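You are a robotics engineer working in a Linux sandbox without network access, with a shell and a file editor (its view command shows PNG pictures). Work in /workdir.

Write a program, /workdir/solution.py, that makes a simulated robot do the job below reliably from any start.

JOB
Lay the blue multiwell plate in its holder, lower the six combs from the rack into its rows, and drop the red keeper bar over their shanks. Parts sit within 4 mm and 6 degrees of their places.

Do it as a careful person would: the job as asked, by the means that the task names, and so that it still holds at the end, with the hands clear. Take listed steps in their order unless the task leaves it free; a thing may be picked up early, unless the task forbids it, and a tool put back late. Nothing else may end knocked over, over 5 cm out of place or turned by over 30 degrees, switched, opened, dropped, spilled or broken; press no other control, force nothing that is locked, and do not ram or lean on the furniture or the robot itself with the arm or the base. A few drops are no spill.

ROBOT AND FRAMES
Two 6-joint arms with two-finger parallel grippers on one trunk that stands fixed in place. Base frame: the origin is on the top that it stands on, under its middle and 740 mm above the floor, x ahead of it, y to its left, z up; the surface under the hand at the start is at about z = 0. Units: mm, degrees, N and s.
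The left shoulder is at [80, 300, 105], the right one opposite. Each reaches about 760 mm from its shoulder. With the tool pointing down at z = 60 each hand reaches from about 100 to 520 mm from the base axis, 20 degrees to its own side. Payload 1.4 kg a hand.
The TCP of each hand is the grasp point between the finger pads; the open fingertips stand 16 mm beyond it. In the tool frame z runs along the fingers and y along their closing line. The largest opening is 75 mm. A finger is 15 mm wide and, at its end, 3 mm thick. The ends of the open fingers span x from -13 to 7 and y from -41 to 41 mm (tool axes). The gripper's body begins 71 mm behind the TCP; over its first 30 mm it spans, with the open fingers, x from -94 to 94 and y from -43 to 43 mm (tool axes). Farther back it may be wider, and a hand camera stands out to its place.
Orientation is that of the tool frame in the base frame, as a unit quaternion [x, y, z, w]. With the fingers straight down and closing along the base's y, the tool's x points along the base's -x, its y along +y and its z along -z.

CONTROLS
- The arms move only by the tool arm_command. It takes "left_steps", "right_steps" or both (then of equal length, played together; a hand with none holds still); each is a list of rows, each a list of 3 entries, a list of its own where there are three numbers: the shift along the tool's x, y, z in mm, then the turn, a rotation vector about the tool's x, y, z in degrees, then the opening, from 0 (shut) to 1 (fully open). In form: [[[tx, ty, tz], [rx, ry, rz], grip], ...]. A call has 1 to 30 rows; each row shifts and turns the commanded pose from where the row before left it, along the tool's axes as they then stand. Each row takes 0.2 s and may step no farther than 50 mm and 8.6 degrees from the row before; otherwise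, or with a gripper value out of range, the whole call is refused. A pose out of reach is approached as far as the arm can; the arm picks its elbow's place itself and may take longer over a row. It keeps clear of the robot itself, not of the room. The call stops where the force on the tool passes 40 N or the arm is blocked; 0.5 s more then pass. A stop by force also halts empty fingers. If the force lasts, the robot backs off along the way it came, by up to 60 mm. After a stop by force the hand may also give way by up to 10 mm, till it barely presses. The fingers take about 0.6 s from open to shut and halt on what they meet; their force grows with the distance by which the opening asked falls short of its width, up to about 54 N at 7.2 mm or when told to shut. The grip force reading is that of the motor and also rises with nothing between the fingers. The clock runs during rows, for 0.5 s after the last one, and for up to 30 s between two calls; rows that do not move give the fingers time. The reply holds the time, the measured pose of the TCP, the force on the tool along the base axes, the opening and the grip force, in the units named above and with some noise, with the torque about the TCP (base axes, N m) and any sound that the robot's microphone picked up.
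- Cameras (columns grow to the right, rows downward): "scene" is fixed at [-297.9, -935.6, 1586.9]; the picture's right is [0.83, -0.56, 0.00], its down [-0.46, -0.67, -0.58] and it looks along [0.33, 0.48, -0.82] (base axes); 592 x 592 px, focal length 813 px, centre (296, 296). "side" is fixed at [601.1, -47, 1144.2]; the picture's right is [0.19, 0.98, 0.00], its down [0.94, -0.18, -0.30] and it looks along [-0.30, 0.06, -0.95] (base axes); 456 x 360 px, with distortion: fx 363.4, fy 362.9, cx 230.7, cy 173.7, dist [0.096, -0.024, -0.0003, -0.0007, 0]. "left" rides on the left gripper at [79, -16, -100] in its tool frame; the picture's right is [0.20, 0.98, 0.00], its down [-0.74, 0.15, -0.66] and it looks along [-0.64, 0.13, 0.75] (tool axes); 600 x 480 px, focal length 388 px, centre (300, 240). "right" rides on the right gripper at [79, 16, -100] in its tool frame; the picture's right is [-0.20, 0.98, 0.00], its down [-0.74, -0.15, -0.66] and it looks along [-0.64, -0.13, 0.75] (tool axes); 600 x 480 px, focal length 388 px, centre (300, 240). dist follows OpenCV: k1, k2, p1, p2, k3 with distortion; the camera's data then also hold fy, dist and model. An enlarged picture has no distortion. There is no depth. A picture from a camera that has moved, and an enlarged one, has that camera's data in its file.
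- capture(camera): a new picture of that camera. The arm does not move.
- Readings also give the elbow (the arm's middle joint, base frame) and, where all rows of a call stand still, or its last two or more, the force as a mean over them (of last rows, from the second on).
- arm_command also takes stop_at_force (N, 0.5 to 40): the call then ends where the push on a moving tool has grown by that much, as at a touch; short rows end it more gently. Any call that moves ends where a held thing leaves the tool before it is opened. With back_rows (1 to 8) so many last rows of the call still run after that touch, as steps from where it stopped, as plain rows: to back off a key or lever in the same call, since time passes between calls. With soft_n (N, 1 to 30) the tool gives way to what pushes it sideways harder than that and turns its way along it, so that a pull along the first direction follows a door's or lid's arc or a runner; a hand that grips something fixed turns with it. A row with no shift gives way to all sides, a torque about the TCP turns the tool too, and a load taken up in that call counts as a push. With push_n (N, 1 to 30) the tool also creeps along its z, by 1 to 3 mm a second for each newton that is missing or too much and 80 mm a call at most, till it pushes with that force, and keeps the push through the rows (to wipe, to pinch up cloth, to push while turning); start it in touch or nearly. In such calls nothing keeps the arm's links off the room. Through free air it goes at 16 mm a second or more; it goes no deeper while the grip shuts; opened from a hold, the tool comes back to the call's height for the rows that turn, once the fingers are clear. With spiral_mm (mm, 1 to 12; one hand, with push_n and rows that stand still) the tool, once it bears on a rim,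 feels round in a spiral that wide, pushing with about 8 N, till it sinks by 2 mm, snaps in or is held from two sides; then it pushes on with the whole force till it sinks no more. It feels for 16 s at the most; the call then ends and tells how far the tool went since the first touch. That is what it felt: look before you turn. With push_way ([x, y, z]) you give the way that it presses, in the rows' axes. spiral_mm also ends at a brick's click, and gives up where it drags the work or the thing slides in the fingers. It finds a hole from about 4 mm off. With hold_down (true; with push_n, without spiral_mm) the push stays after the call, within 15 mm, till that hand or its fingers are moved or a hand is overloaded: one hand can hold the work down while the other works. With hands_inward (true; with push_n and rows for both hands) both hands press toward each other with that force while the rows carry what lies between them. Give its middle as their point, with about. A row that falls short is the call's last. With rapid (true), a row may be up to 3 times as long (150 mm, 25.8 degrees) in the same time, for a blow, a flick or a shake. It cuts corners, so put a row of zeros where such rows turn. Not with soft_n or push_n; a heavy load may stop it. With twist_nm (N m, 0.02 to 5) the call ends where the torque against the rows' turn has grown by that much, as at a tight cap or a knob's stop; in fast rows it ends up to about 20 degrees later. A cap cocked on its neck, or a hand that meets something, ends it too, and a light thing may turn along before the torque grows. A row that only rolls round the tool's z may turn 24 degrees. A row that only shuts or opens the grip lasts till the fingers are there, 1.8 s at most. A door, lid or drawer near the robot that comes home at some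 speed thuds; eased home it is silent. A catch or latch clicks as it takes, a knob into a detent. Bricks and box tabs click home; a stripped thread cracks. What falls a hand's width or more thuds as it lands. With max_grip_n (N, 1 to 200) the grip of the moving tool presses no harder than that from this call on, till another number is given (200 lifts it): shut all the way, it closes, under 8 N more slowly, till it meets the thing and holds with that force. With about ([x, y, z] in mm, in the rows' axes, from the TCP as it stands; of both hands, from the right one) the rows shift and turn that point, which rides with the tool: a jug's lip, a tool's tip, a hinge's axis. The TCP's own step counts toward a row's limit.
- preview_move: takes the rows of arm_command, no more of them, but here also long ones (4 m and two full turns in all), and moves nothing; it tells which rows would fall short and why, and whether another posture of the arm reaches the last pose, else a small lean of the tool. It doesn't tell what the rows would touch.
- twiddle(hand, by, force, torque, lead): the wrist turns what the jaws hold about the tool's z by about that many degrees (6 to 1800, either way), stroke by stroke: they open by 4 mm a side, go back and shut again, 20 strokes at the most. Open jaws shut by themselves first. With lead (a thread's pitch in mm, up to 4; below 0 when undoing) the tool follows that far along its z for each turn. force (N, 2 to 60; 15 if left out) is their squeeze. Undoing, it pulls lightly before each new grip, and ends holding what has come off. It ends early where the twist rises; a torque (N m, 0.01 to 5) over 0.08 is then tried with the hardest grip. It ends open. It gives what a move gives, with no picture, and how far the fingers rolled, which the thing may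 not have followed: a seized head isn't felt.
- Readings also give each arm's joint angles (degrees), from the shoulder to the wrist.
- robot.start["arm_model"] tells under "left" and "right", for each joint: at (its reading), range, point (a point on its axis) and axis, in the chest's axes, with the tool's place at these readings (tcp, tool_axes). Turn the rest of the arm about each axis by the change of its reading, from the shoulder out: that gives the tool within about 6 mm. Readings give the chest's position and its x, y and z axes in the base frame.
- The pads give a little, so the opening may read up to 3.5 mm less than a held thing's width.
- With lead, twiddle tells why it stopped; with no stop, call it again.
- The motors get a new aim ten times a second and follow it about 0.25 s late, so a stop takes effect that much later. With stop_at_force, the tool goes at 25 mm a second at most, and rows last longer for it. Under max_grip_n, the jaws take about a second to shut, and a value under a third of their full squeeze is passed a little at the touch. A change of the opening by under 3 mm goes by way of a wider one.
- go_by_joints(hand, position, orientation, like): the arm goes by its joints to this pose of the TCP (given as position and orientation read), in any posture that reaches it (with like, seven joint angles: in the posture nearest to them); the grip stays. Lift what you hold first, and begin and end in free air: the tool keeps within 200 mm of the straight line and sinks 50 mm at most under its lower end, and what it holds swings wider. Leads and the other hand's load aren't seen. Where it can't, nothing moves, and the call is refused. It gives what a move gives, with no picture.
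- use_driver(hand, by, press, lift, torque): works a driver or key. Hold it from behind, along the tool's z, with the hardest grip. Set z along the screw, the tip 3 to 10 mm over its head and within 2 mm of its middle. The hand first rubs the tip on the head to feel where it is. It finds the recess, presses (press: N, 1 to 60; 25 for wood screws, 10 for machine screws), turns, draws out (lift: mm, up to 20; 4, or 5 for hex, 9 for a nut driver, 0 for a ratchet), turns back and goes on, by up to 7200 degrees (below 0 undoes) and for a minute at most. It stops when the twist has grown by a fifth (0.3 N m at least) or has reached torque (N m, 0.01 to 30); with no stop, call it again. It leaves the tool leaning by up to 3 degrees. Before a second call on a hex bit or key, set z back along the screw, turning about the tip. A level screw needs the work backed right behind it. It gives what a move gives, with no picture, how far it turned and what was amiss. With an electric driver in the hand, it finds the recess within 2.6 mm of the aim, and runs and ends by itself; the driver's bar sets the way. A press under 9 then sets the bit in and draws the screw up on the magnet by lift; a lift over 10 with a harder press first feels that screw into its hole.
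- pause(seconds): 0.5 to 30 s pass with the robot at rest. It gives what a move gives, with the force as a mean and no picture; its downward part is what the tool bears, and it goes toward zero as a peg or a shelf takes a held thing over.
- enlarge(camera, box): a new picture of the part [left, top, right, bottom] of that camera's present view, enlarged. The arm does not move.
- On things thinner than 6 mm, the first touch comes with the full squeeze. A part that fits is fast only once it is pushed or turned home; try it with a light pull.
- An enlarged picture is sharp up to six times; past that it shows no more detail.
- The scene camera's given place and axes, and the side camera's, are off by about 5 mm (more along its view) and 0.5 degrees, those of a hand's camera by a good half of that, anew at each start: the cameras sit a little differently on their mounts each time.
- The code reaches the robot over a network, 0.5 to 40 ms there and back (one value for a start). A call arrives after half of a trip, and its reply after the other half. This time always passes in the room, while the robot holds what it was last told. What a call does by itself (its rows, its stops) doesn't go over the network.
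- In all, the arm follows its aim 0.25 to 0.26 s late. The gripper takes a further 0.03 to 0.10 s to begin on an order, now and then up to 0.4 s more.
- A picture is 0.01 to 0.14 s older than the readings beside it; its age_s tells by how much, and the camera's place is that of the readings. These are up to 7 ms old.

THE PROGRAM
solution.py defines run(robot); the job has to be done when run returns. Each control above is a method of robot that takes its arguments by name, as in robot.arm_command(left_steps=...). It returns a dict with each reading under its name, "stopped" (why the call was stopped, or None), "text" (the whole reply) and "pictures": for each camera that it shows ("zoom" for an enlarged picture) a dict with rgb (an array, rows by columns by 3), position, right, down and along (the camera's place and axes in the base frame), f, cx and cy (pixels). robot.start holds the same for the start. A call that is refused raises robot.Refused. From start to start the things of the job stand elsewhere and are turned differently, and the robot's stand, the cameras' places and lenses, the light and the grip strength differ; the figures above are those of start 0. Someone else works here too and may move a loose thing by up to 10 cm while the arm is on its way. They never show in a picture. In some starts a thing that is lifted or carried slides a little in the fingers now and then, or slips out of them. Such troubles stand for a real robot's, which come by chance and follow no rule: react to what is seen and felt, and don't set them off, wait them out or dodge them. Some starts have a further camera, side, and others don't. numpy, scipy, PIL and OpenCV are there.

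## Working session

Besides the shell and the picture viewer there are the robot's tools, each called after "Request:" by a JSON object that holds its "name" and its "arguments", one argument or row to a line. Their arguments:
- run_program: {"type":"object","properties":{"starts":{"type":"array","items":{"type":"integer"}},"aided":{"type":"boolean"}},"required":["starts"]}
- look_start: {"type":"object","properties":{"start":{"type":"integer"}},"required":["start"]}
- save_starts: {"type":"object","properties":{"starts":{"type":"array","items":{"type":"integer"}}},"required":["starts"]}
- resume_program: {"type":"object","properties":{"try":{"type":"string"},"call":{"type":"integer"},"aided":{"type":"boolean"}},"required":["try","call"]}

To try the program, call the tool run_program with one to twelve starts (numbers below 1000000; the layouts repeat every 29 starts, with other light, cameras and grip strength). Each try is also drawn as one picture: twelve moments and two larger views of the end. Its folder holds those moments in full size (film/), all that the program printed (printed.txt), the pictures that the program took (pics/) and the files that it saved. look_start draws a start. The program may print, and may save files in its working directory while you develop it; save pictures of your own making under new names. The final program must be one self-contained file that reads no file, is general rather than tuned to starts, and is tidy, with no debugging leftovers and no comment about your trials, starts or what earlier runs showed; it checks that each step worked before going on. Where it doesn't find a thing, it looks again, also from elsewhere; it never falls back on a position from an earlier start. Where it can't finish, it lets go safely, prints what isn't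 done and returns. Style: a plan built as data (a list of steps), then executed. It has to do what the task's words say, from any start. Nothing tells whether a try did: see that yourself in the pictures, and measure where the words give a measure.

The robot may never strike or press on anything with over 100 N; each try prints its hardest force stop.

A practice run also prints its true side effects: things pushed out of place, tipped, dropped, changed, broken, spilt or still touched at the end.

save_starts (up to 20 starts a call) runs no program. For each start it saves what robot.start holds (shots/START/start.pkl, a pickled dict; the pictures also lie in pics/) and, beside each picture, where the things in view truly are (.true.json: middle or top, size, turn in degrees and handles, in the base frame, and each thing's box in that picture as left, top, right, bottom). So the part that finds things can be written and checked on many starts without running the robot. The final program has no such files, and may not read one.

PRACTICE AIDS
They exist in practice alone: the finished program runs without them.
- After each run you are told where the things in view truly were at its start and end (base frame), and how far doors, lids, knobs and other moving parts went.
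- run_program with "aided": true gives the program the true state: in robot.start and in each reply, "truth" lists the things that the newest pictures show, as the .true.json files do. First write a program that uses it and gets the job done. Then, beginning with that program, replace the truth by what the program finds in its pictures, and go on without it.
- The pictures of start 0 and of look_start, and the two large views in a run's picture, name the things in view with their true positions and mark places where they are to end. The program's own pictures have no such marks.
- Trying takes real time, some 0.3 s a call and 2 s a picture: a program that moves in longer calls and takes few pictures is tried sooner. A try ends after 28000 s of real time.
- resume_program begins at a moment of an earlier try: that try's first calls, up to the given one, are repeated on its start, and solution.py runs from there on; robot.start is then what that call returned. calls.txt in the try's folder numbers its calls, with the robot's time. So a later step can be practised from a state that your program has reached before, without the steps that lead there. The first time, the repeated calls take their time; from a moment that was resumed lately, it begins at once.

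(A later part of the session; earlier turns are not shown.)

```bash
cd /workdir && cat dev/tail.py; cat dev/v.py; cat dev/tile.py; cat runs/016_start7/debug.txt | sed -n 1,200p | cut -c1-200 | grep -n -i -E "comb 2|trouble" | head -60
```

```text
# ================================================================ development harness
import pickle as _pk, time as _time, os as _os, traceback as _tb, glob as _glob
np.set_printoptions(suppress=True, precision=1, linewidth=200)
_LOG = []
_print0 = print
_OUT = []


def print(*a, **k):
    if not _OUT: _OUT.append(open('debug.txt', 'w'))
    _print0(*a, file=_OUT[0], flush=True, **k)
    if a and str(a[0]).startswith(('!!!!!', 'Traceback', 'Not done', 'Done', 'Trouble while')): _print0(*[str(x)[-700:] for x in a])


_N = [0]
_TRUTH = {}


def _draw(view, bodies, label):
    im = view.rgb[:, :, ::-1].copy()
    im[view.free == 0, 0] = np.minimum(im[view.free == 0, 0].astype(int) + 40, 255)
    for b in bodies:
        p, t, n, s = view.match(b, 2)
        if not len(p):
            continue
        px = view.project(apply(b.T, p))
        e = np.abs(((t - px) * n).sum(1))
        for q, ok in zip(px, (s > .2) & (e < 1.2)):
            cv2.circle(im, tuple(np.round(q * 8).astype(int).tolist()), 8, (0, 200, 0) if ok else (255, 0, 255), -1, cv2.LINE_AA, 3)
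    cv2.putText(im, label, (4, im.shape[0] - 8), 0, .55, (0, 255, 255), 2)
    return im


def _fmt(T):
    r = turn_of(level(0, 0, 0, -yaw_of(T)) @ T)
    return f"[{T[0,3]:.1f} {T[1,3]:.1f} {T[2,3]:.1f} | {r[0]:.1f} {r[1]:.1f} {yaw_of(T):.1f}]"


class _Robot:
    def __init__(self, robot):
        self._r, self.start, self.Refused = robot, robot.start, robot.Refused

    def __getattr__(self, name):
        def call(**k):
            r = getattr(self._r, name)(**k)
            _N[0] += 1
            slim = {a: b for a, b in r.items() if a != 'pictures'}
            slim['pictures'] = {c: {a: b for a, b in p.items() if a != 'rgb'} for c, p in r['pictures'].items()}
            for c, p in r['pictures'].items():
                p['tag'] = f"{_N[0]:03d}_{c}"
            _LOG.append(dict(n=_N[0], name=name, args=k, reply=slim))
            if r.get('truth'):
                _TRUTH['now'] = r['truth']
            return r
        return call


_adjust0, _seek0, _send0, _learn0 = adjust, seek, Arm.send, Arm.learn
_DEPTH = [0]


def adjust(sights, slack, *a, **k):
    before = {i: i.T for i in slack}
    fits = _adjust0(sights, slack, *a, **k)
    if not _DEPTH[0] and sights[0][1].name == 'fingers':
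        print(f'{fits[0].share:.2f}', end=' ')
    elif not _DEPTH[0]:
        for v in dict.fromkeys(v for v, _ in sights):
            tag = v.picture.get('tag', 'start')
            bs = [b for w, b in sights if w is v]
            if bs[0].name in ('fingers', 'stray comb'):
                tag += 'F'
            cv2.imwrite(f'o_{tag}.jpg', _draw(v, bs, tag), [1, 90])
            print(f'   fit {tag}:', ', '.join(f'{b.name} {f.hits}/{f.share:.2f}' for (w, b), f in zip(sights, fits) if w is v),
                  '| cam', between(before[v], v.T) if v in slack else '')
        for b in slack:
            if isinstance(b, Body) and np.abs(between(before[b], b.T)).max() > 0.15:
                t = [x for x in _TRUTH.get('now', []) if b.name.split()[0] in x['name'] and 'case' not in x['name']]
                c = apply(b.T, (0, 0, {'c': 73, 'p': 9.5, 'k': 7, 'r': 23}.get(b.name[0], 0)))
                t = min(t, key=lambda x: norm(c - x['centre'])) if t else None
                print(f'      {b.name} {_fmt(b.T)}', f"truth off {c - t['centre']} yaw {wrap(yaw_of(b.T) - t['yaw'] + 90 * (b.name[0] == 'k'), 180):.1f} tilt {t['tilt']}" if t else '')
    return fits


def seek(view, body, *a, **k):
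    _DEPTH[0] += 1
    t0 = _time.time()
    T, fit = _seek0(view, body, *a, **k)
    _DEPTH[0] -= 1
    tag = view.picture.get('tag', 'start')
    print(f'   seek {body.name} in {tag}: {fit.hits}/{fit.share:.2f} {_fmt(T)} off {between(body.T, T)} {_time.time() - t0:.1f}s')
    cv2.imwrite(f'o_{tag}_s{body.name[0]}.jpg', _draw(view, [Body(body.name, body.shape, T)], tag + ' seek ' + body.name), [1, 90])
    return T, fit


def _send(self, commands, **k):
    try:
        _send0(self, commands, **k)
    finally:
        r = _LOG[-1]['reply']
        _LOG[-1]['arm'] = dict(side=self.side, aim=self.aim, q=self.q, cmd=self.solve(self.command, self.aim)[0], weight=self.weight,
                               trim=self.trim, error=self.error.copy())
        print(f"{_N[0]:3d} t={r['time_s']} {self.side[0]} at {self.true()[:3, 3]} miss {between(self.true(self.aim), self.true())} gap {self.gap} F {r[self.side + '_ft_force']} {r['stopped'] or ''} {'OUT OF REACH' if 'out of reach' in r['text'] else ''}",
              *[l for l in r['text'].split('\n') if 'sound' in l or 'hear' in l])


def _learn(self, view):
    _learn0(self, view)
    _LOG[-1].setdefault('learn', []).append(dict(side=self.side, q=self.q, T=self.true(), weight=self.weight))
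    print(f'      {self.side} error', self.error)


Arm.send, Arm.learn = _send, _learn


def _state(job):
    def pack(x):
        if isinstance(x, Body): return ('B', x.name)
        if isinstance(x, list) and x and isinstance(x[0], Body): return ('L', [b.name for b in x])
        return ('V', x)
    bodies = [job.holder, job.plate, job.rack, job.bar] + job.combs
    return dict(n=_N[0], T={b.name: b.T for b in bodies},
                arms={a.side: {k: pack(v) for k, v in a.__dict__.items() if k != 'robot'} for a in (job.left, job.right)},
                job={k: pack(v) for k, v in job.__dict__.items() if k not in ('robot', 'left', 'right')})


def _restore(job, st):
    bodies = {b.name: b for b in [job.holder, job.plate, job.rack, job.bar] + job.combs}
    un = lambda p: bodies[p[1]] if p[0] == 'B' else [bodies[n] for n in p[1]] if p[0] == 'L' else p[1]
    for n, T in st['T'].items(): bodies[n].T = T
    for a in (job.left, job.right): a.__dict__.update({k: un(v) for k, v in st['arms'][a.side].items()})
    job.__dict__.update({k: un(v) for k, v in st['job'].items()})
    _N[0] = st['n']


_run0 = run


def run(robot):
    global PLAN
    r = _Robot(robot)
    first = 0
    if RESUME:
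        r.start = _pk.load(open(f'/workdir/{RESUME[0]}/start.pkl', 'rb'))
        first = RESUME[1]
    _pk.dump(r.start, open('start.pkl', 'wb'))

    def wrapped(i, name, step):
        def go(job, *a):
            if i < first or i > LAST: return
            if RESUME and i == first and not _LOG: _restore(job, _pk.load(open(f'/workdir/{RESUME[0]}/state_{i}.pkl', 'rb')))
            if not _os.path.exists(f'state_{i}.pkl'): _pk.dump(_state(job), open(f'state_{i}.pkl', 'wb'))
            print(f'===== step {i} {name} (after call {_N[0]})')
            try:
                step(job, *a)
            except Trouble as e:
                print(f'!!!!! step {i} call {_N[0]}:', str(e).replace('; the commanded pose is now the measured one', '').split('hand): ')[-1])
                raise
            except Exception:
                print(_tb.format_exc())
                raise
            _pk.dump(_state(job), open(f'state_{i + 1}.pkl', 'wb'))
        return go
    plan0 = PLAN
    PLAN = [(s[0], wrapped(i, s[0], s[1]), *s[2:]) for i, s in enumerate(PLAN)]
    try:
        _run0(r)
    except Trouble:
        pass
    except Exception:
        print(_tb.format_exc())
    finally:
        PLAN = plan0
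        _pk.dump(_LOG, open('log.pkl', 'wb'))
from u import *
import glob as _g, time
for _f in sorted(_g.glob('/workdir/src/[0-8]*.py')): exec(compile(open(_f).read(),_f,'exec'))
def draw(view,bodies,k=1,box=None,gamma=1,label=None):
    im=view.rgb[:,:,::-1].copy()
    im=(255*(im/255.)**gamma).astype(np.uint8)
    im[view.free==0,0]=np.minimum(im[view.free==0,0].astype(int)+50,255)
    im=cv2.resize(im,None,fx=k,fy=k,interpolation=cv2.INTER_CUBIC)
    for b in bodies:
        p,t,n,s=view.match(b,2)
        if not len(p): continue
        px=view.project(apply(b.T,p)); e=np.abs(((t-px)*n).sum(1))
        for q,ok in zip(px,(s>.2)&(e<1.2)):
            cv2.circle(im,tuple(np.round(((q+.5)*k-.5)*8).astype(int)),8,(0,200,0) if ok else (255,0,255),-1,cv2.LINE_AA,3)
    if box: im=im[box[1]*k:box[3]*k,box[0]*k:box[2]*k].copy()
    if label: cv2.putText(im,str(label),(4,16),0,.55,(0,255,255),2)
    return im
def toolT(r,h):
    T=np.eye(4); T[:3,:3]=Rotation.from_quat(r[h+'_orientation']).as_matrix(); T[:3,3]=r[h+'_position']; return T
def truth(s):
    out={}
    for c in('scene','side','left','right'):
        f=f'/workdir/shots/{s}/pics/000_{c}.true.json'
        if os.path.exists(f):
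            for t in json.load(open(f))['things']: out[(t['name'],tuple(t['centre']))]=t
    return list(out.values())
def named(ts,w): return [t for t in ts if w in t['name']]
STARTS=sorted(int(d) for d in os.listdir('/workdir/shots'))
def start(s): return pickle.load(open(f'/workdir/shots/{s}/start.pkl','rb'))
import sys,cv2,numpy as np
out=sys.argv[1]; n=int(sys.argv[2]); fs=sys.argv[3:]
ims=[cv2.imread(f) for f in fs]
H=max(i.shape[0] for i in ims);W=max(i.shape[1] for i in ims)
r=(len(ims)+n-1)//n
c=np.zeros((r*H,n*W,3),np.uint8)
for k,i in enumerate(ims):
    i=i.copy(); cv2.putText(i,fs[k].split('/')[-1][:-4],(4,16),0,.55,(0,255,255),1)
    c[k//n*H:k//n*H+i.shape[0],k%n*W:k%n*W+i.shape[1]]=i
cv2.imwrite(out,c)
107:   fit 051_leftF: stray comb 22/0.13 | cam 
169:===== step 4 lower comb 2 into its row (after call 79)
172:   seek comb 2 in 082_left: 141/0.75 [347.2 172.4 12.6 | -2.5 -0.5 15.8] off [-0.3 -9.3  4.6 -2.3 -1.2  0.5] 1.9s
173:   fit 082_left: comb 2 141/0.75 | cam [-6.2  0.8  0.4 -1.1 -0.3  0.3]
174:      comb 2 [342.3 178.9 8.0 | -1.2 0.0 15.7] truth off [-13.1   4.4  -0. ] yaw -0.3 tilt 2
177:   seek comb 2 in 084_left: 141/0.78 [343.3 181.3 6.7 | -1.0 0.1 16.0] off [ 1.   2.4 -1.3  0.2  0.1  0.3] 1.5s
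178:   fit 084_left: comb 2 140/0.77 | cam [ 1.9  0.7 -0.   0.  -0.   0.3]
179:      comb 2 [343.9 180.3 8.0 | -1.2 0.0 15.9] truth off [-11.5   5.7  -0. ] yaw -0.1 tilt 2
188:   fit 090_left: comb 2 73/0.54 | cam 
189:      comb 2 [340.8 188.2 109.9 | 3.2 0.8 15.8] truth off [-13.1   6.5  -5.3] yaw -0.2 tilt 2
190:   seek comb 2 in 090_left: 101/0.52 [344.1 190.1 99.9 | 3.3 9.6 16.7] off [  1.3   6.8 -12.    0.4  10.2   0.4] 0.7s
192:   fit 092_left: comb 2 93/0.57 | cam 
193:      comb 2 [262.7 -73.2 121.0 | -4.1 -4.0 -90.2] truth off [ -8.  -13.2  -6.4] yaw 0.8 tilt 11
194:   seek comb 2 in 092_left: 121/0.61 [264.2 -56.8 122.6 | -3.2 11.1 -89.7] off [-5.9 12.1  8.6 11.2  3.2  0.7] 0.5s
197:   seek comb 2 in 093_right: 56/0.27 [257.3 -47.2 138.5 | 1.2 7.6 -83.8] off [-6.9  9.6 15.9 -3.2 -4.6  5.2] 0.5s
198:   fit 093_right: comb 2 46/0.23 | cam 
199:   fit 094_zoom: comb 2 9/0.16 | cam 
200:      comb 2 [254.1 -46.2 137.9 | -0.5 7.4 -81.4] truth off [-19.8  -0.3  10.3] yaw 9.6 tilt 11
```

```bash
cd /workdir && ls runs/016_start7 | head -150 | tr '\n' ' '; ls runs; nproc; free -g
```

```text
calls.txt debug.txt film film.png log.pkl o_005_zoom_sh.jpg o_007_left.jpg o_007_left_sh.jpg o_009_right.jpg o_009_right_sh.jpg o_010_zoom.jpg o_010_zoom_sh.jpg o_012_zoom_sp.jpg o_015_right.jpg o_015_right_sp.jpg o_018_right.jpg o_018_right_sp.jpg o_023_right.jpg o_023_right_sp.jpg o_025_right.jpg o_025_right_sp.jpg o_026_left.jpg o_026_left_sp.jpg o_027_zoom.jpg o_031_right.jpg o_031_right_sp.jpg o_032_left.jpg o_032_left_sp.jpg o_033_zoom.jpg o_036_left.jpg o_037_zoom.jpg o_041_left.jpg o_042_zoom.jpg o_046_left_sr.jpg o_049_left.jpg o_049_left_sc.jpg o_051_left.jpg o_051_leftF.jpg o_051_left_sc.jpg o_057_left.jpg o_057_left_sc.jpg o_059_left.jpg o_059_left_sc.jpg o_060_right.jpg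 o_060_right_sc.jpg o_061_zoom.jpg o_065_left.jpg o_065_left_sc.jpg o_066_right.jpg o_066_right_sc.jpg o_067_zoom.jpg o_072_right.jpg o_073_zoom.jpg o_077_right.jpg o_078_zoom.jpg o_082_left.jpg o_082_left_sc.jpg o_084_left.jpg o_084_leftF.jpg o_084_left_sc.jpg o_090_left.jpg o_090_left_sc.jpg o_092_left.jpg o_092_left_sc.jpg o_093_right.jpg o_093_right_sc.jpg o_094_zoom.jpg o_096_left.jpg o_096_left_sc.jpg o_098_left.jpg o_098_left_sc.jpg o_099_right.jpg o_099_right_sc.jpg o_100_zoom.jpg o_126_right.jpg o_127_zoom.jpg o_129_left_sr.jpg o_132_left_sc.jpg o_135_right.jpg o_136_zoom.jpg o_138_left_sr.jpg o_141_left_sc.jpg pics printed.txt solution.py start.pkl state_0.pkl state_1.pkl state_2.pkl state_3.pkl state_4.pkl 002_start1
003_start1
004_start1
005_start1
006_start1
007_start1
007_start12
007_start2
007_start3
007_start5
007_start8
008_start1
009_start1
010_start1
011_start1
012_start1
013_start0
013_start10
013_start11
013_start2
013_start3
013_start4
013_start5
013_start6
013_start7
013_start8
014_start0
014_start10
014_start11
014_start2
014_start3
014_start4
014_start5
014_start6
014_start7
014_start8
015_start0
015_start12
015_start13
015_start15
015_start16
015_start17
015_start18
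015_start19
015_start3
015_start4
015_start7
015_start8
016_start16
016_start19
016_start29
016_start30
016_start31
016_start32
016_start33
016_start34
016_start35
016_start39
016_start40
016_start7
2
               total        used        free      shared  buff/cache   available
Mem:               3           0           3           0           0           3
Swap:              0           0           0
```

```bash
cd /workdir && sed -n 169,260p runs/016_start7/debug.txt | cut -c1-190; cd runs/016_start7; python ../../dev/tile.py /workdir/v/a.jpg 3 o_084_left.jpg o_090_left.jpg o_092_left_sc.jpg o_093_right_sc.jpg o_098_left_sc.jpg o_099_right_sc.jpg
```

```text
===== step 4 lower comb 2 into its row (after call 79)
 80 t=105.7 l at [323.4 173.6 222.5] miss [ 0.4 -1.5 -1.3  0.   0.3 -0.5] gap 40.0 F [-1.6, 0.6, -1.7]  
 81 t=106.8 l at [306.1 170.3 199.5] miss [ 0.8  0.2 -0.5  0.2  0.5 -0.2] gap 40.0 F [0.6, 0.7, -0.1]  
   seek comb 2 in 082_left: 141/0.75 [347.2 172.4 12.6 | -2.5 -0.5 15.8] off [-0.3 -9.3  4.6 -2.3 -1.2  0.5] 1.9s
   fit 082_left: comb 2 141/0.75 | cam [-6.2  0.8  0.4 -1.1 -0.3  0.3]
      comb 2 [342.3 178.9 8.0 | -1.2 0.0 15.7] truth off [-13.1   4.4  -0. ] yaw -0.3 tilt 2
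      left error [-0.2 -0.5  1.4  2.1 -0.2  2.3 -1.6  3.4]
 83 t=108.9 l at [332.8 179.4 164.8] miss [ 0.3  0.1  2.   0.  -0.3  0.3] gap 40.0 F [-1.0, -0.2, -1.0]  
   seek comb 2 in 084_left: 141/0.78 [343.3 181.3 6.7 | -1.0 0.1 16.0] off [ 1.   2.4 -1.3  0.2  0.1  0.3] 1.5s
   fit 084_left: comb 2 140/0.77 | cam [ 1.9  0.7 -0.   0.  -0.   0.3]
      comb 2 [343.9 180.3 8.0 | -1.2 0.0 15.9] truth off [-11.5   5.7  -0. ] yaw -0.1 tilt 2
      left error [-0.2 -0.6  1.2  2.2 -0.3  2.3 -1.7  3.4]
 85 t=110.5 l at [333.9 180.2 163.1] miss [-0.2 -0.3  0.3 -0.1 -0.1  0.1] gap 40.0 F [-0.3, -0.7, -0.1]  
   fit 084_leftF: stray comb 15/0.09 | cam 
      stray comb [353.2 140.7 6.8 | -0.8 -0.2 16.0] 
 86 t=111.8 l at [341.4 181.5 143.3] miss [ 0.6 -0.6  2.3 -0.2 -0.3  0.1] gap 40.0 F [-1.3, -0.4, 0.7]  
 87 t=112.7 l at [340.8 182.7 140.4] miss [-0.   0.5 -0.6  0.1 -0.1  0.1] gap 40.0 F [0.3, -0.2, 1.0]  
 88 t=114.3 l at [341.1 181.9 140.5] miss [ 0.3 -0.3 -0.5 -0.2 -0.1  0.1] gap 15.2 F [-1.9, -0.9, 0.6]  
 89 t=117.0 l at [340.7 182.2 244.4] miss [-1.1  2.8  2.1  0.1 -0.1  0. ] gap 15.2 F [-0.4, 0.7, -2.9]  
   fit 090_left: comb 2 73/0.54 | cam 
      comb 2 [340.8 188.2 109.9 | 3.2 0.8 15.8] truth off [-13.1   6.5  -5.3] yaw -0.2 tilt 2
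   seek comb 2 in 090_left: 101/0.52 [344.1 190.1 99.9 | 3.3 9.6 16.7] off [  1.3   6.8 -12.    0.4  10.2   0.4] 0.7s
 91 t=124.6 l at [271.3 -39.  255. ] miss [-2.9  3.5  4.2 -0.2 -0.   0. ] gap 15.2 F [-1.8, 1.0, -3.9]  
   fit 092_left: comb 2 93/0.57 | cam 
      comb 2 [262.7 -73.2 121.0 | -4.1 -4.0 -90.2] truth off [ -8.  -13.2  -6.4] yaw 0.8 tilt 11
   seek comb 2 in 092_left: 121/0.61 [264.2 -56.8 122.6 | -3.2 11.1 -89.7] off [-5.9 12.1  8.6 11.2  3.2  0.7] 0.5s
   fit 093_right: holder 194/0.79 | cam [ 0.1  0.2 -0.3 -0.   0.  -0. ]
      right error [-0.4 -0.4  1.7  2.7 -0.8 -2.6  6.4 -1.7]
   seek comb 2 in 093_right: 56/0.27 [257.3 -47.2 138.5 | 1.2 7.6 -83.8] off [-6.9  9.6 15.9 -3.2 -4.6  5.2] 0.5s
   fit 093_right: comb 2 46/0.23 | cam 
   fit 094_zoom: comb 2 9/0.16 | cam 
      comb 2 [254.1 -46.2 137.9 | -0.5 7.4 -81.4] truth off [-19.8  -0.3  10.3] yaw 9.6 tilt 11
!!!!! step 4 call 94: the comb 2 isn't to be seen over the holder
Trouble: the comb 2 isn't to be seen over the holder
 95 t=126.9 r at [ 142.6 -230.5  215. ] miss [ 0.1  0.3 -1.   0.1 -0.1  0.2] gap 74.8 F [-1.3, -0.1, -1.8]  
===== step 4 lower comb 2 into its row (after call 95)
   fit 096_left: comb 2 116/0.59 | cam 
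      comb 2 [260.9 -53.8 123.2 | -5.0 11.6 -89.7] truth off [ -8.6 -13.4  -5.6] yaw 1.3 tilt 11
   seek comb 2 in 096_left: 116/0.59 [260.9 -53.7 123.2 | -5.0 11.7 -89.7] off [-3.3  3.   0.5  0.6  1.8  0.4] 0.8s
 97 t=129.1 l at [271.  -27.1 237.1] miss [-1.9  2.9  2.   0.5  0.6  0.2] gap 15.2 F [1.0, -1.7, 0.2]  
   fit 098_left: comb 2 123/0.64 | cam 
      comb 2 [270.2 -62.3 110.4 | -0.7 2.1 -89.7] truth off [ -9.  -11.9  -3.6] yaw 3.3 tilt 21
   seek comb 2 in 098_left: 119/0.62 [269.7 -62.0 110.4 | -0.9 2.1 -89.7] off [-0.1  5.9 -1.   1.5  0.2  0.2] 0.7s
   fit 099_right: holder 181/0.80 | cam [-0.3  0.2  0.4 -0.1  0.1  0.2]
      right error [-0.3 -0.3  1.6  2.8 -0.8 -2.7  6.1 -1.1]
   seek comb 2 in 099_right: 81/0.29 [278.1 -73.2 121.3 | 0.2 -5.3 -89.0] off [  7.9 -10.9  10.8  -7.4  -1.    0.8] 1.2s
   fit 099_right: comb 2 81/0.28 | cam 
   fit 100_zoom: comb 2 5/0.09 | cam 
      comb 2 [275.7 -75.9 121.8 | 0.4 -5.3 -90.1] truth off [ -4.8 -16.2   7.5] yaw 2.9 tilt 21
!!!!! step 4 call 100: the comb 2 isn't to be seen over the holder
Trouble: the comb 2 isn't to be seen over the holder
101 t=131.6 l at [271.4 -28.8 235.6] miss [-1.7  2.7  1.4  0.7  0.2 -0.1] gap 15.2 F [0.7, -1.6, -0.4]  
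102 t=132.6 l at [271.3 -28.9 235.5] miss [-1.8  2.7  1.3  0.6  0.3 -0.2] gap 15.2 F [0.2, -0.6, -1.0]  
103 t=134.1 l at [240.4  17.2 237.3] miss [ 0.8 -0.4  3.1 -0.2 -0.5 -0.3] gap 15.2 F [0.7, 0.1, -1.0]  
104 t=135.6 l at [205.5  67.6 236.1] miss [-1.1  2.6  1.8  0.4  0.  -0.4] gap 15.2 F [1.8, -0.4, -0.9]  
105 t=137.1 l at [174.9 114.5 234.7] miss [ 0.6  3.8  0.3  0.8  0.1 -0. ] gap 15.2 F [0.5, -0.2, -2.1]  
106 t=138.7 l at [168.5 134.3 230.9] miss [ 0.5  4.2 -3.5  1.2  0.3 -0. ] gap 15.2 F [1.3, 0.3, -3.3]  
107 t=140.9 l at [160.9 142.7 235.2] miss [ 1.3  2.2  0.8  0.3 -0.4 -0. ] gap 15.2 F [2.8, 0.8, -5.1]  
108 t=142.4 l at [208.8 137.4 235. ] miss [ 1.   5.2  0.6  0.5 -0.7  0.4] gap 15.2 F [-0.3, 0.8, -3.4]  
109 t=143.9 l at [257.7 127.6 236.7] miss [-0.1  3.8  2.3  0.8 -0.2 -0.1] gap 15.2 F [1.0, -0.8, -3.8]  
110 t=145.5 l at [309.3 117.5 237.2] miss [-0.3  2.1  2.8  0.2 -0.2 -0.1] gap 15.2 F [-1.1, 1.3, -3.9]  
111 t=147.0 l at [305.1 172.1 238.5] miss [ 0.1  3.   4.1  0.8 -0.5  0.3] gap 15.2 F [-0.3, -1.4, -2.5]  
112 t=148.5 l at [308.9 174.4 196. ] miss [ 4.9  1.9 18.7 -0.6 -3.1  1. ] gap 15.0 F [1.8, -0.8, 2.9]  
113 t=149.4 l at [309.9 173.7 195.6] miss [ 5.6  2.1 18.2 -0.7 -3.1  1. ] gap 15.0 F [-0.4, -0.1, 1.7]  
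114 t=150.4 l at [311.6 172.2 194.3] miss [ 7.3  0.6 17.  -1.2 -3.9  1.3] gap 15.2 F [0.0, -0.2, 5.9]  
115 t=151.3 l at [311.8 171.5 193.3] miss [ 7.5 -0.1 16.  -1.4 -3.8  1.3] gap 15.2 F [0.0, 1.2, 6.6]  
116 t=152.2 l at [313.1 171.5 192.4] miss [ 8.8 -0.1 15.1 -1.6 -4.   1.7] gap 15.2 F [0.9, 1.6, 8.2]  
117 t=153.1 l at [314.8 170.5 191.6] miss [10.5 -1.1 14.3 -1.2 -4.5  2.1] gap 15.2 F [0.8, 0.1, 8.4]  
118 t=154.1 l at [315.1 170.6 191.4] miss [10.8 -1.  14.1 -1.3 -4.5  2. ] gap 15.2 F [1.3, -0.1, 8.4]  
119 t=155.6 l at [324.5 170.3 186.5] miss [20.2 -1.3 34.2 -2.4 -8.8  3.7] gap 15.2 F [3.4, -0.3, 13.0]  
120 t=156.5 l at [330.5 170.5 191.2] miss [ 4.8  0.4 -0.1  0.9 -1.   1.2] gap 15.2 F [2.6, 1.2, 7.9]  
121 t=158.0 l at [321.3 172.  167.4] miss [ -4.3   1.9 -23.9   3.    3.6  -0.6] gap 22.6 F [0.7, 0.3, 1.2]  
122 t=159.7 l at [318.2 170.3 196.6] miss [ -7.4   0.2 -34.7   4.    5.9  -1.4] gap 22.6 F [0.0, 2.9, -2.5]  
123 t=161.5 l at [317.7 169.6 218.1] miss [-0.5 -0.7 -6.9  0.5  1.3 -0.4] gap 22.6 F [1.1, 0.7, -0.6]  
124 t=164.5 l at [116.1  87.4 223.8] miss [ 2.8 -1.9 -2.2 -0.3 -0.2  0.4] gap 75.0 F [0.6, -0.5, -1.2]  
125 t=165.4 r at [ 143.1 -230.7  215.9] miss [ 0.6  0.1 -0.1  0.  -0.1  0.3] gap 74.8 F [0.0, 0.4, -0.8]  
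===== step 4 lower comb 2 into its row (after call 125)
   fit 126_right: holder 169/0.78 | cam [ 0.2  0.4 -0.2 -0.1 -0.  -0. ]
      right error [-0.3 -0.3  1.7  2.8 -0.8 -2.7  6.1 -0.8]
   fit 126_right: comb 2 52/0.17 | cam 
   fit 127_zoom: comb 2 12/0.22 | cam 
      comb 2 [299.1 -74.3 10.3 | -0.2 0.1 -90.7] truth off [-34.6  -3.5   4.3] yaw -0.7 tilt 0
128 t=169.0 l at [179.6 273.7 216. ] miss [ 2.5 -0.3  1.  -0.1 -0.3  0.2] gap 75.0 F [-1.5, -1.3, -1.1]  
   seek rack in 129_left: 685/0.68 [324.9 245.5 -6.7 | 1.4 0.6 15.8] off [-1.8  4.6 -6.7  1.2  0.9 -0.2] 2.0s
130 t=174.0 l at [310.7 179.6 222.6] miss [-0.2  0.7 -1.2 -0.4  0.2 -0.2] gap 40.0 F [0.3, 1.5, -1.4]  
131 t=175.2 l at [294.3 174.  200.7] miss [ 1.1  0.1  0.7  0.2  0.5 -0.1] gap 40.0 F [0.9, -0.7, 0.5]  
   seek comb 2 in 132_left: 134/0.53 [343.8 202.6 39.5 | -1.6 1.0 18.2] off [ 8.5 16.9 31.5 -1.8  0.5  2.5] 0.6s
!!!!! step 4 call 132: the comb 2 isn't where it was
Trouble: the comb 2 isn't where it was
133 t=178.6 l at [115.2  87.8 225.3] miss [ 1.9 -1.5 -0.7 -0.2 -0.1  0.6] gap 75.0 F [0.1, -0.8, -0.8]  
134 t=179.6 r at [ 143.3 -230.8  215.6] miss [ 0.8 -0.  -0.4 -0.  -0.1  0.2] gap 74.8 F [-0.7, 0.2, -1.6]  
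===== step 4 lower comb 2 into its row (after call 134)
```

View /workdir/v/a.jpg

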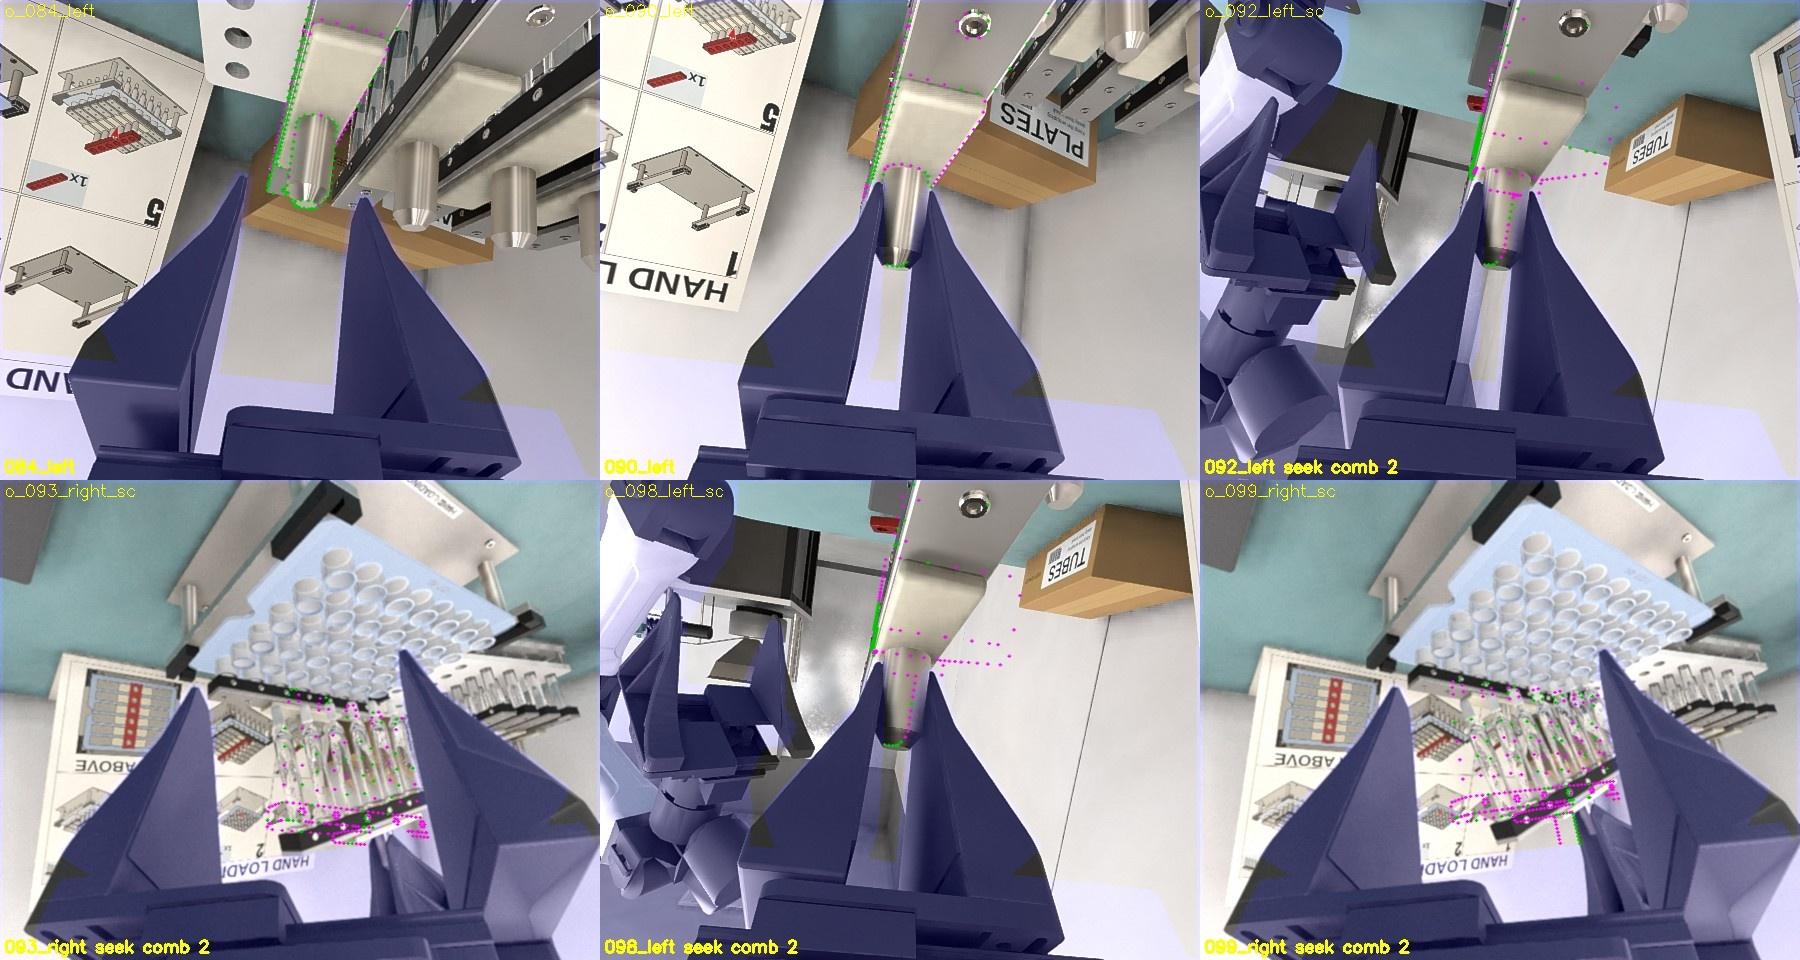

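```bash
cd /workdir/runs/016_start32; ls | tr '\n' ' ' | cut -c1-900; echo; sed -n 30,90p debug.txt | cut -c1-170; python ../../dev/tile.py /workdir/v/a.jpg 3 o_007_left.jpg o_031_left.jpg o_037_left.jpg film/$(ls film | tail -1)
```

```text
calls.txt debug.txt film film.png log.pkl o_005_zoom_sh.jpg o_007_left.jpg o_007_left_sh.jpg o_009_right.jpg o_009_right_sh.jpg o_010_zoom.jpg o_010_zoom_sh.jpg o_012_zoom_sp.jpg o_015_right.jpg o_015_right_sp.jpg o_018_right.jpg o_018_right_sp.jpg o_023_right.jpg o_023_right_sp.jpg o_025_right.jpg o_025_right_sp.jpg o_026_left.jpg o_026_left_sp.jpg o_027_zoom.jpg o_030_right.jpg o_030_right_sp.jpg o_031_left.jpg o_031_left_sh.jpg o_034_right.jpg o_034_right_sp.jpg o_036_right.jpg o_036_right_sp.jpg o_037_left.jpg o_037_left_sh.jpg o_058_left.jpg o_059_zoom.jpg o_061_right_sp.jpg o_064_right.jpg o_064_right_sp.jpg o_067_right.jpg o_067_right_sp.jpg o_072_right.jpg o_072_right_sp.jpg o_074_right.jpg o_074_right_sp.jpg o_075_left.jpg o_075_left_sp.jpg o_076_zoom.jpg o_079_right.jpg o_079_right_sp.jpg o_080_left.jpg o_080_left_sh.jpg o_083_right.jpg o_083_right_sp.jpg o_085_right.jpg o_085_

 17 t=25.4 r at [ 361.1 -332.5   81. ] miss [-0.4  0.5 -0.1 -0.   0.   0. ] gap 24.2 F [-0.1, 0.0, 0.1]  
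   seek plate in 018_right: 234/0.81 [352.5 -332.5 35.3 | -0.0 -0.1 -101.5] off [-0.1 -1.4  0.3 -0.1  0.  -0.3] 0.4s
   fit 018_right: plate 234/0.81 | cam [ 0.3 -0.7  0.  -0.   0.  -0.3]
      plate [352.7 -332.3 35.0 | 0.0 -0.0 -101.5] truth off [4.7 0.7 0.5] yaw -0.5 tilt 0
      right error [ 0.4 -0.7  0.5 -1.9 -0.  -2.2 -1.6  1.1]
 19 t=26.8 r at [ 361.3 -333.2   80.8] miss [-0.4  0.9 -0.4  0.  -0.   0.1] gap 24.2 F [0.4, -0.2, -0.4]  
 20 t=28.2 r at [ 364.3 -334.6   58.6] miss [ 0.2  0.   1.2  0.1 -0.3 -0. ] gap 24.2 F [0.3, 0.8, 0.7]  
 21 t=29.7 r at [ 364.4 -334.3   58.3] miss [ 0.3  0.3  0.9  0.  -0.1  0.1] gap 20.3 F [-1.9, 0.2, 0.9]  
 22 t=32.1 r at [ 364.8 -354.4  131.9] miss [ 0.4  0.  -1.4 -0.4 -0.3 -0. ] gap 20.3 F [-1.1, 0.5, -2.2]  
   fit 023_right: plate 177/0.72 | cam 
      plate [353.4 -352.6 108.0 | 0.4 -0.3 -101.5] truth off [ 4.3  2.5 -1.5] yaw -0.5 tilt 1
   seek plate in 023_right: 177/0.72 [353.4 -352.6 108.0 | 0.4 -0.3 -101.5] off [ 0.1 -0.  -0.6  0.  -0.1  0.1] 0.4s
 24 t=36.0 r at [275.7 -69.7 137.9] miss [ 0.1 -0.2  3.7  0.8 -0.5  0.2] gap 20.3 F [-1.0, -1.0, -1.5]  
   fit 025_right: plate 178/0.72 | cam 
      plate [264.0 -69.7 113.8 | 0.5 0.7 -89.1] truth off [1.9 0.2 0.3] yaw -0.1 tilt 1
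   seek plate in 025_right: 178/0.72 [264.0 -69.7 113.8 | 0.5 0.7 -89.1] off [-0.9 -0.2  0.1 -0.   0.   0.1] 0.5s
   fit 026_left: holder 160/0.62 | cam [ 2.2 -1.7 -0.3  0.  -0.  -0. ]
      left error [-0.8 -0.   0.7  1.1 -0.2  1.9  2.7  2.1]
   seek plate in 026_left: 120/0.91 [267.9 -66.9 113.6 | 0.9 0.1 -88.2] off [ 4.   2.8 -0.2 -0.7 -0.5  0.9] 0.3s
   fit 026_left: plate 117/0.90 | cam 
   fit 027_zoom: plate 176/0.74 | cam 
      plate [268.3 -67.1 113.6 | 1.1 -0.1 -88.2] truth off [6.1 1.9 0.1] yaw 0.8 tilt 1
   fit 025_right: holder 0/0.00 | cam [0. 0. 0. 0. 0. 0.]
   fit 026_left: holder 164/0.63, plate 118/0.90 | cam [ 0.1  0.1 -0.1 -0.   0.  -0. ]
   fit 027_zoom: holder 181/0.82, plate 177/0.74 | cam [ 0.2 -0.  -0.2  0.   0.   0. ]
   fit 025_right: holder 0/0.00, plate 178/0.72 | cam [ 0.1  0.   0.  -0.   0.  -0. ]
      right error [ 0.7 -0.3  0.  -1.8  0.9 -2.9  0.3  4.2]
 28 t=38.4 r at [276.1 -69.1 121.1] miss [ 0.3  0.3  3.  -0.1 -0.2  0.3] gap 20.3 F [0.3, 2.3, -1.0]  
 29 t=39.3 r at [276.1 -69.1 118.3] miss [ 0.3  0.3  0.2 -0.1 -0.2  0.2] gap 20.3 F [0.4, 1.1, -0.6]  
   fit 030_right: plate 173/0.70 | cam 
      plate [264.4 -69.7 94.9 | 0.4 -0.2 -89.3] truth off [7.3 2.3 0.4] yaw 0.7 tilt 0
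   seek plate in 030_right: 173/0.70 [264.4 -69.7 94.9 | 0.4 -0.2 -89.3] off [-0.7 -0.3  0.7 -0.1 -0.2 -0.1] 0.4s
   fit 031_left: holder 131/0.54 | cam [-0.1  0.  -0.2 -0.  -0.  -0. ]
   seek holder in 031_left: 131/0.54 [264.6 -69.5 76.0 | 0.0 0.0 0.6] off [-0.   0.1  0.   0.   0.   0. ] 0.7s
!!!!! step 2 call 31: the holder isn't to be seen from the lookout
Trouble: the holder isn't to be seen from the lookout
 32 t=41.5 l at [123.7  89.2 224.7] miss [ 0.7  0.2 -1.4  0.   0.2 -0.3] gap 75.0 F [0.4, 0.2, -0.4]  
===== step 2 lay the plate in its holder (after call 32)
 33 t=42.5 l at [123.7  89.2 224.7] miss [ 0.7  0.2 -1.4  0.   0.2 -0.3] gap 75.0 F [0.2, -0.8, 0.0]  
   fit 034_right: plate 179/0.73 | cam 
      plate [264.5 -69.8 94.7 | 0.4 -0.2 -89.3] truth off [7.4 2.2 0.2] yaw 0.7 tilt 0
   seek plate in 034_right: 180/0.73 [264.4 -69.8 94.8 | 0.4 -0.2 -89.3] off [-0.  -0.1 -0.1  0.  -0.   0. ] 0.5s
 35 t=44.3 r at [276.3 -69.3 133.2] miss [ 0.5  0.1 -0.7  0.1 -0.5  0.2] gap 20.3 F [-0.6, 0.7, -1.4]  
   fit 036_right: plate 180/0.73 | cam 
      plate [264.3 -70.0 109.5 | 0.2 -0.1 -89.3] truth off [7.3 2.  1. ] yaw 0.7 tilt 0
   seek plate in 036_right: 181/0.74 [264.3 -70.0 109.5 | 0.2 -0.1 -89.3] off [-1.  -0.4  0.3 -0.2  0.3 -0.1] 0.4s
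   fit 037_left: holder 153/0.60 | cam [ 0.1 -0.2  0.2  0.   0.  -0. ]
   seek holder in 037_left: 153/0.60 [264.7 -69.4 76.0 | -0.0 -0.0 0.6] off [ 0.1  0.2 -0.  -0.  -0.   0. ] 1.4s
!!!!! step 2 call 37: the holder isn't to be seen from the lookout
Trouble: the holder isn't to be seen from the lookout
 38 t=46.4 l at [123.7  89.2 224.8] miss [ 0.7  0.2 -1.3  0.   0.2 -0.3] gap 75.0 F [0.7, -1.0, -0.9]  
 39 t=47.4 r at [276.4 -69.3 133.3] miss [ 0.6  0.1 -0.8  0.  -0.2  0.1] gap 20.3 F [-0.2, -0.7, -2.2]  
 40 t=48.3 r at [276.4 -69.2 133.4] miss [ 0.9  0.4 -0.7  0.  -0.2 -0. ] gap 20.3 F [-0.5, -0.6, -2.0]  
 41 t=49.3 r at [276.1 -69.9 137.8] miss [ 0.3 -0.5  3.7  0.7 -0.5 -0.3] gap 20.3 F [-0.4, 0.0, -1.1]  
 42 t=54.1 r at [ 363.3 -355.   136.6] miss [-1.1 -0.3  2.5 -0.2 -0.5 -0.2] gap 20.3 F [-1.0, -0.4, -1.5]  
 43 t=55.0 r at [ 363.3 -354.9  136.6] miss [-0.4 -0.4  2.5 -0.2 -0.5 -0.2] gap 20.3 F [-0.4, 0.8, -0.9]  
 44 t=56.8 r at [ 365.7 -356.4   72.2] miss [ 2.  -1.8  5.1 -0.3 -1.  -0.1] gap 20.3 F [-0.5, -0.4, 0.0]  
 45 t=57.9 r at [ 365.3 -336.9   68.5] miss [ 1.5 -2.5  1.5  0.1 -0.5 -0. ] gap 20.3 F [-1.7, -0.4, -2.8]  
 46 t=58.9 r at [ 365.2 -336.3   68.5] miss [ 1.5 -1.8  1.5  0.2 -0.5 -0. ] gap 20.3 F [0.2, -0.3, -0.3]  
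 47 t=59.8 r at [ 365.  -335.2   68.2] miss [ 1.3 -0.7  1.2  0.2 -0.5  0.2] gap 20.3 F [1.1, 0.5, 0.0]  
 48 t=60.8 r at [ 364.1 -334.2   67.1] miss [ 0.3  0.3  0.1 -0.2 -0.2  0.2] gap 20.3 F [-2.1, -0.4, -1.4]  
```

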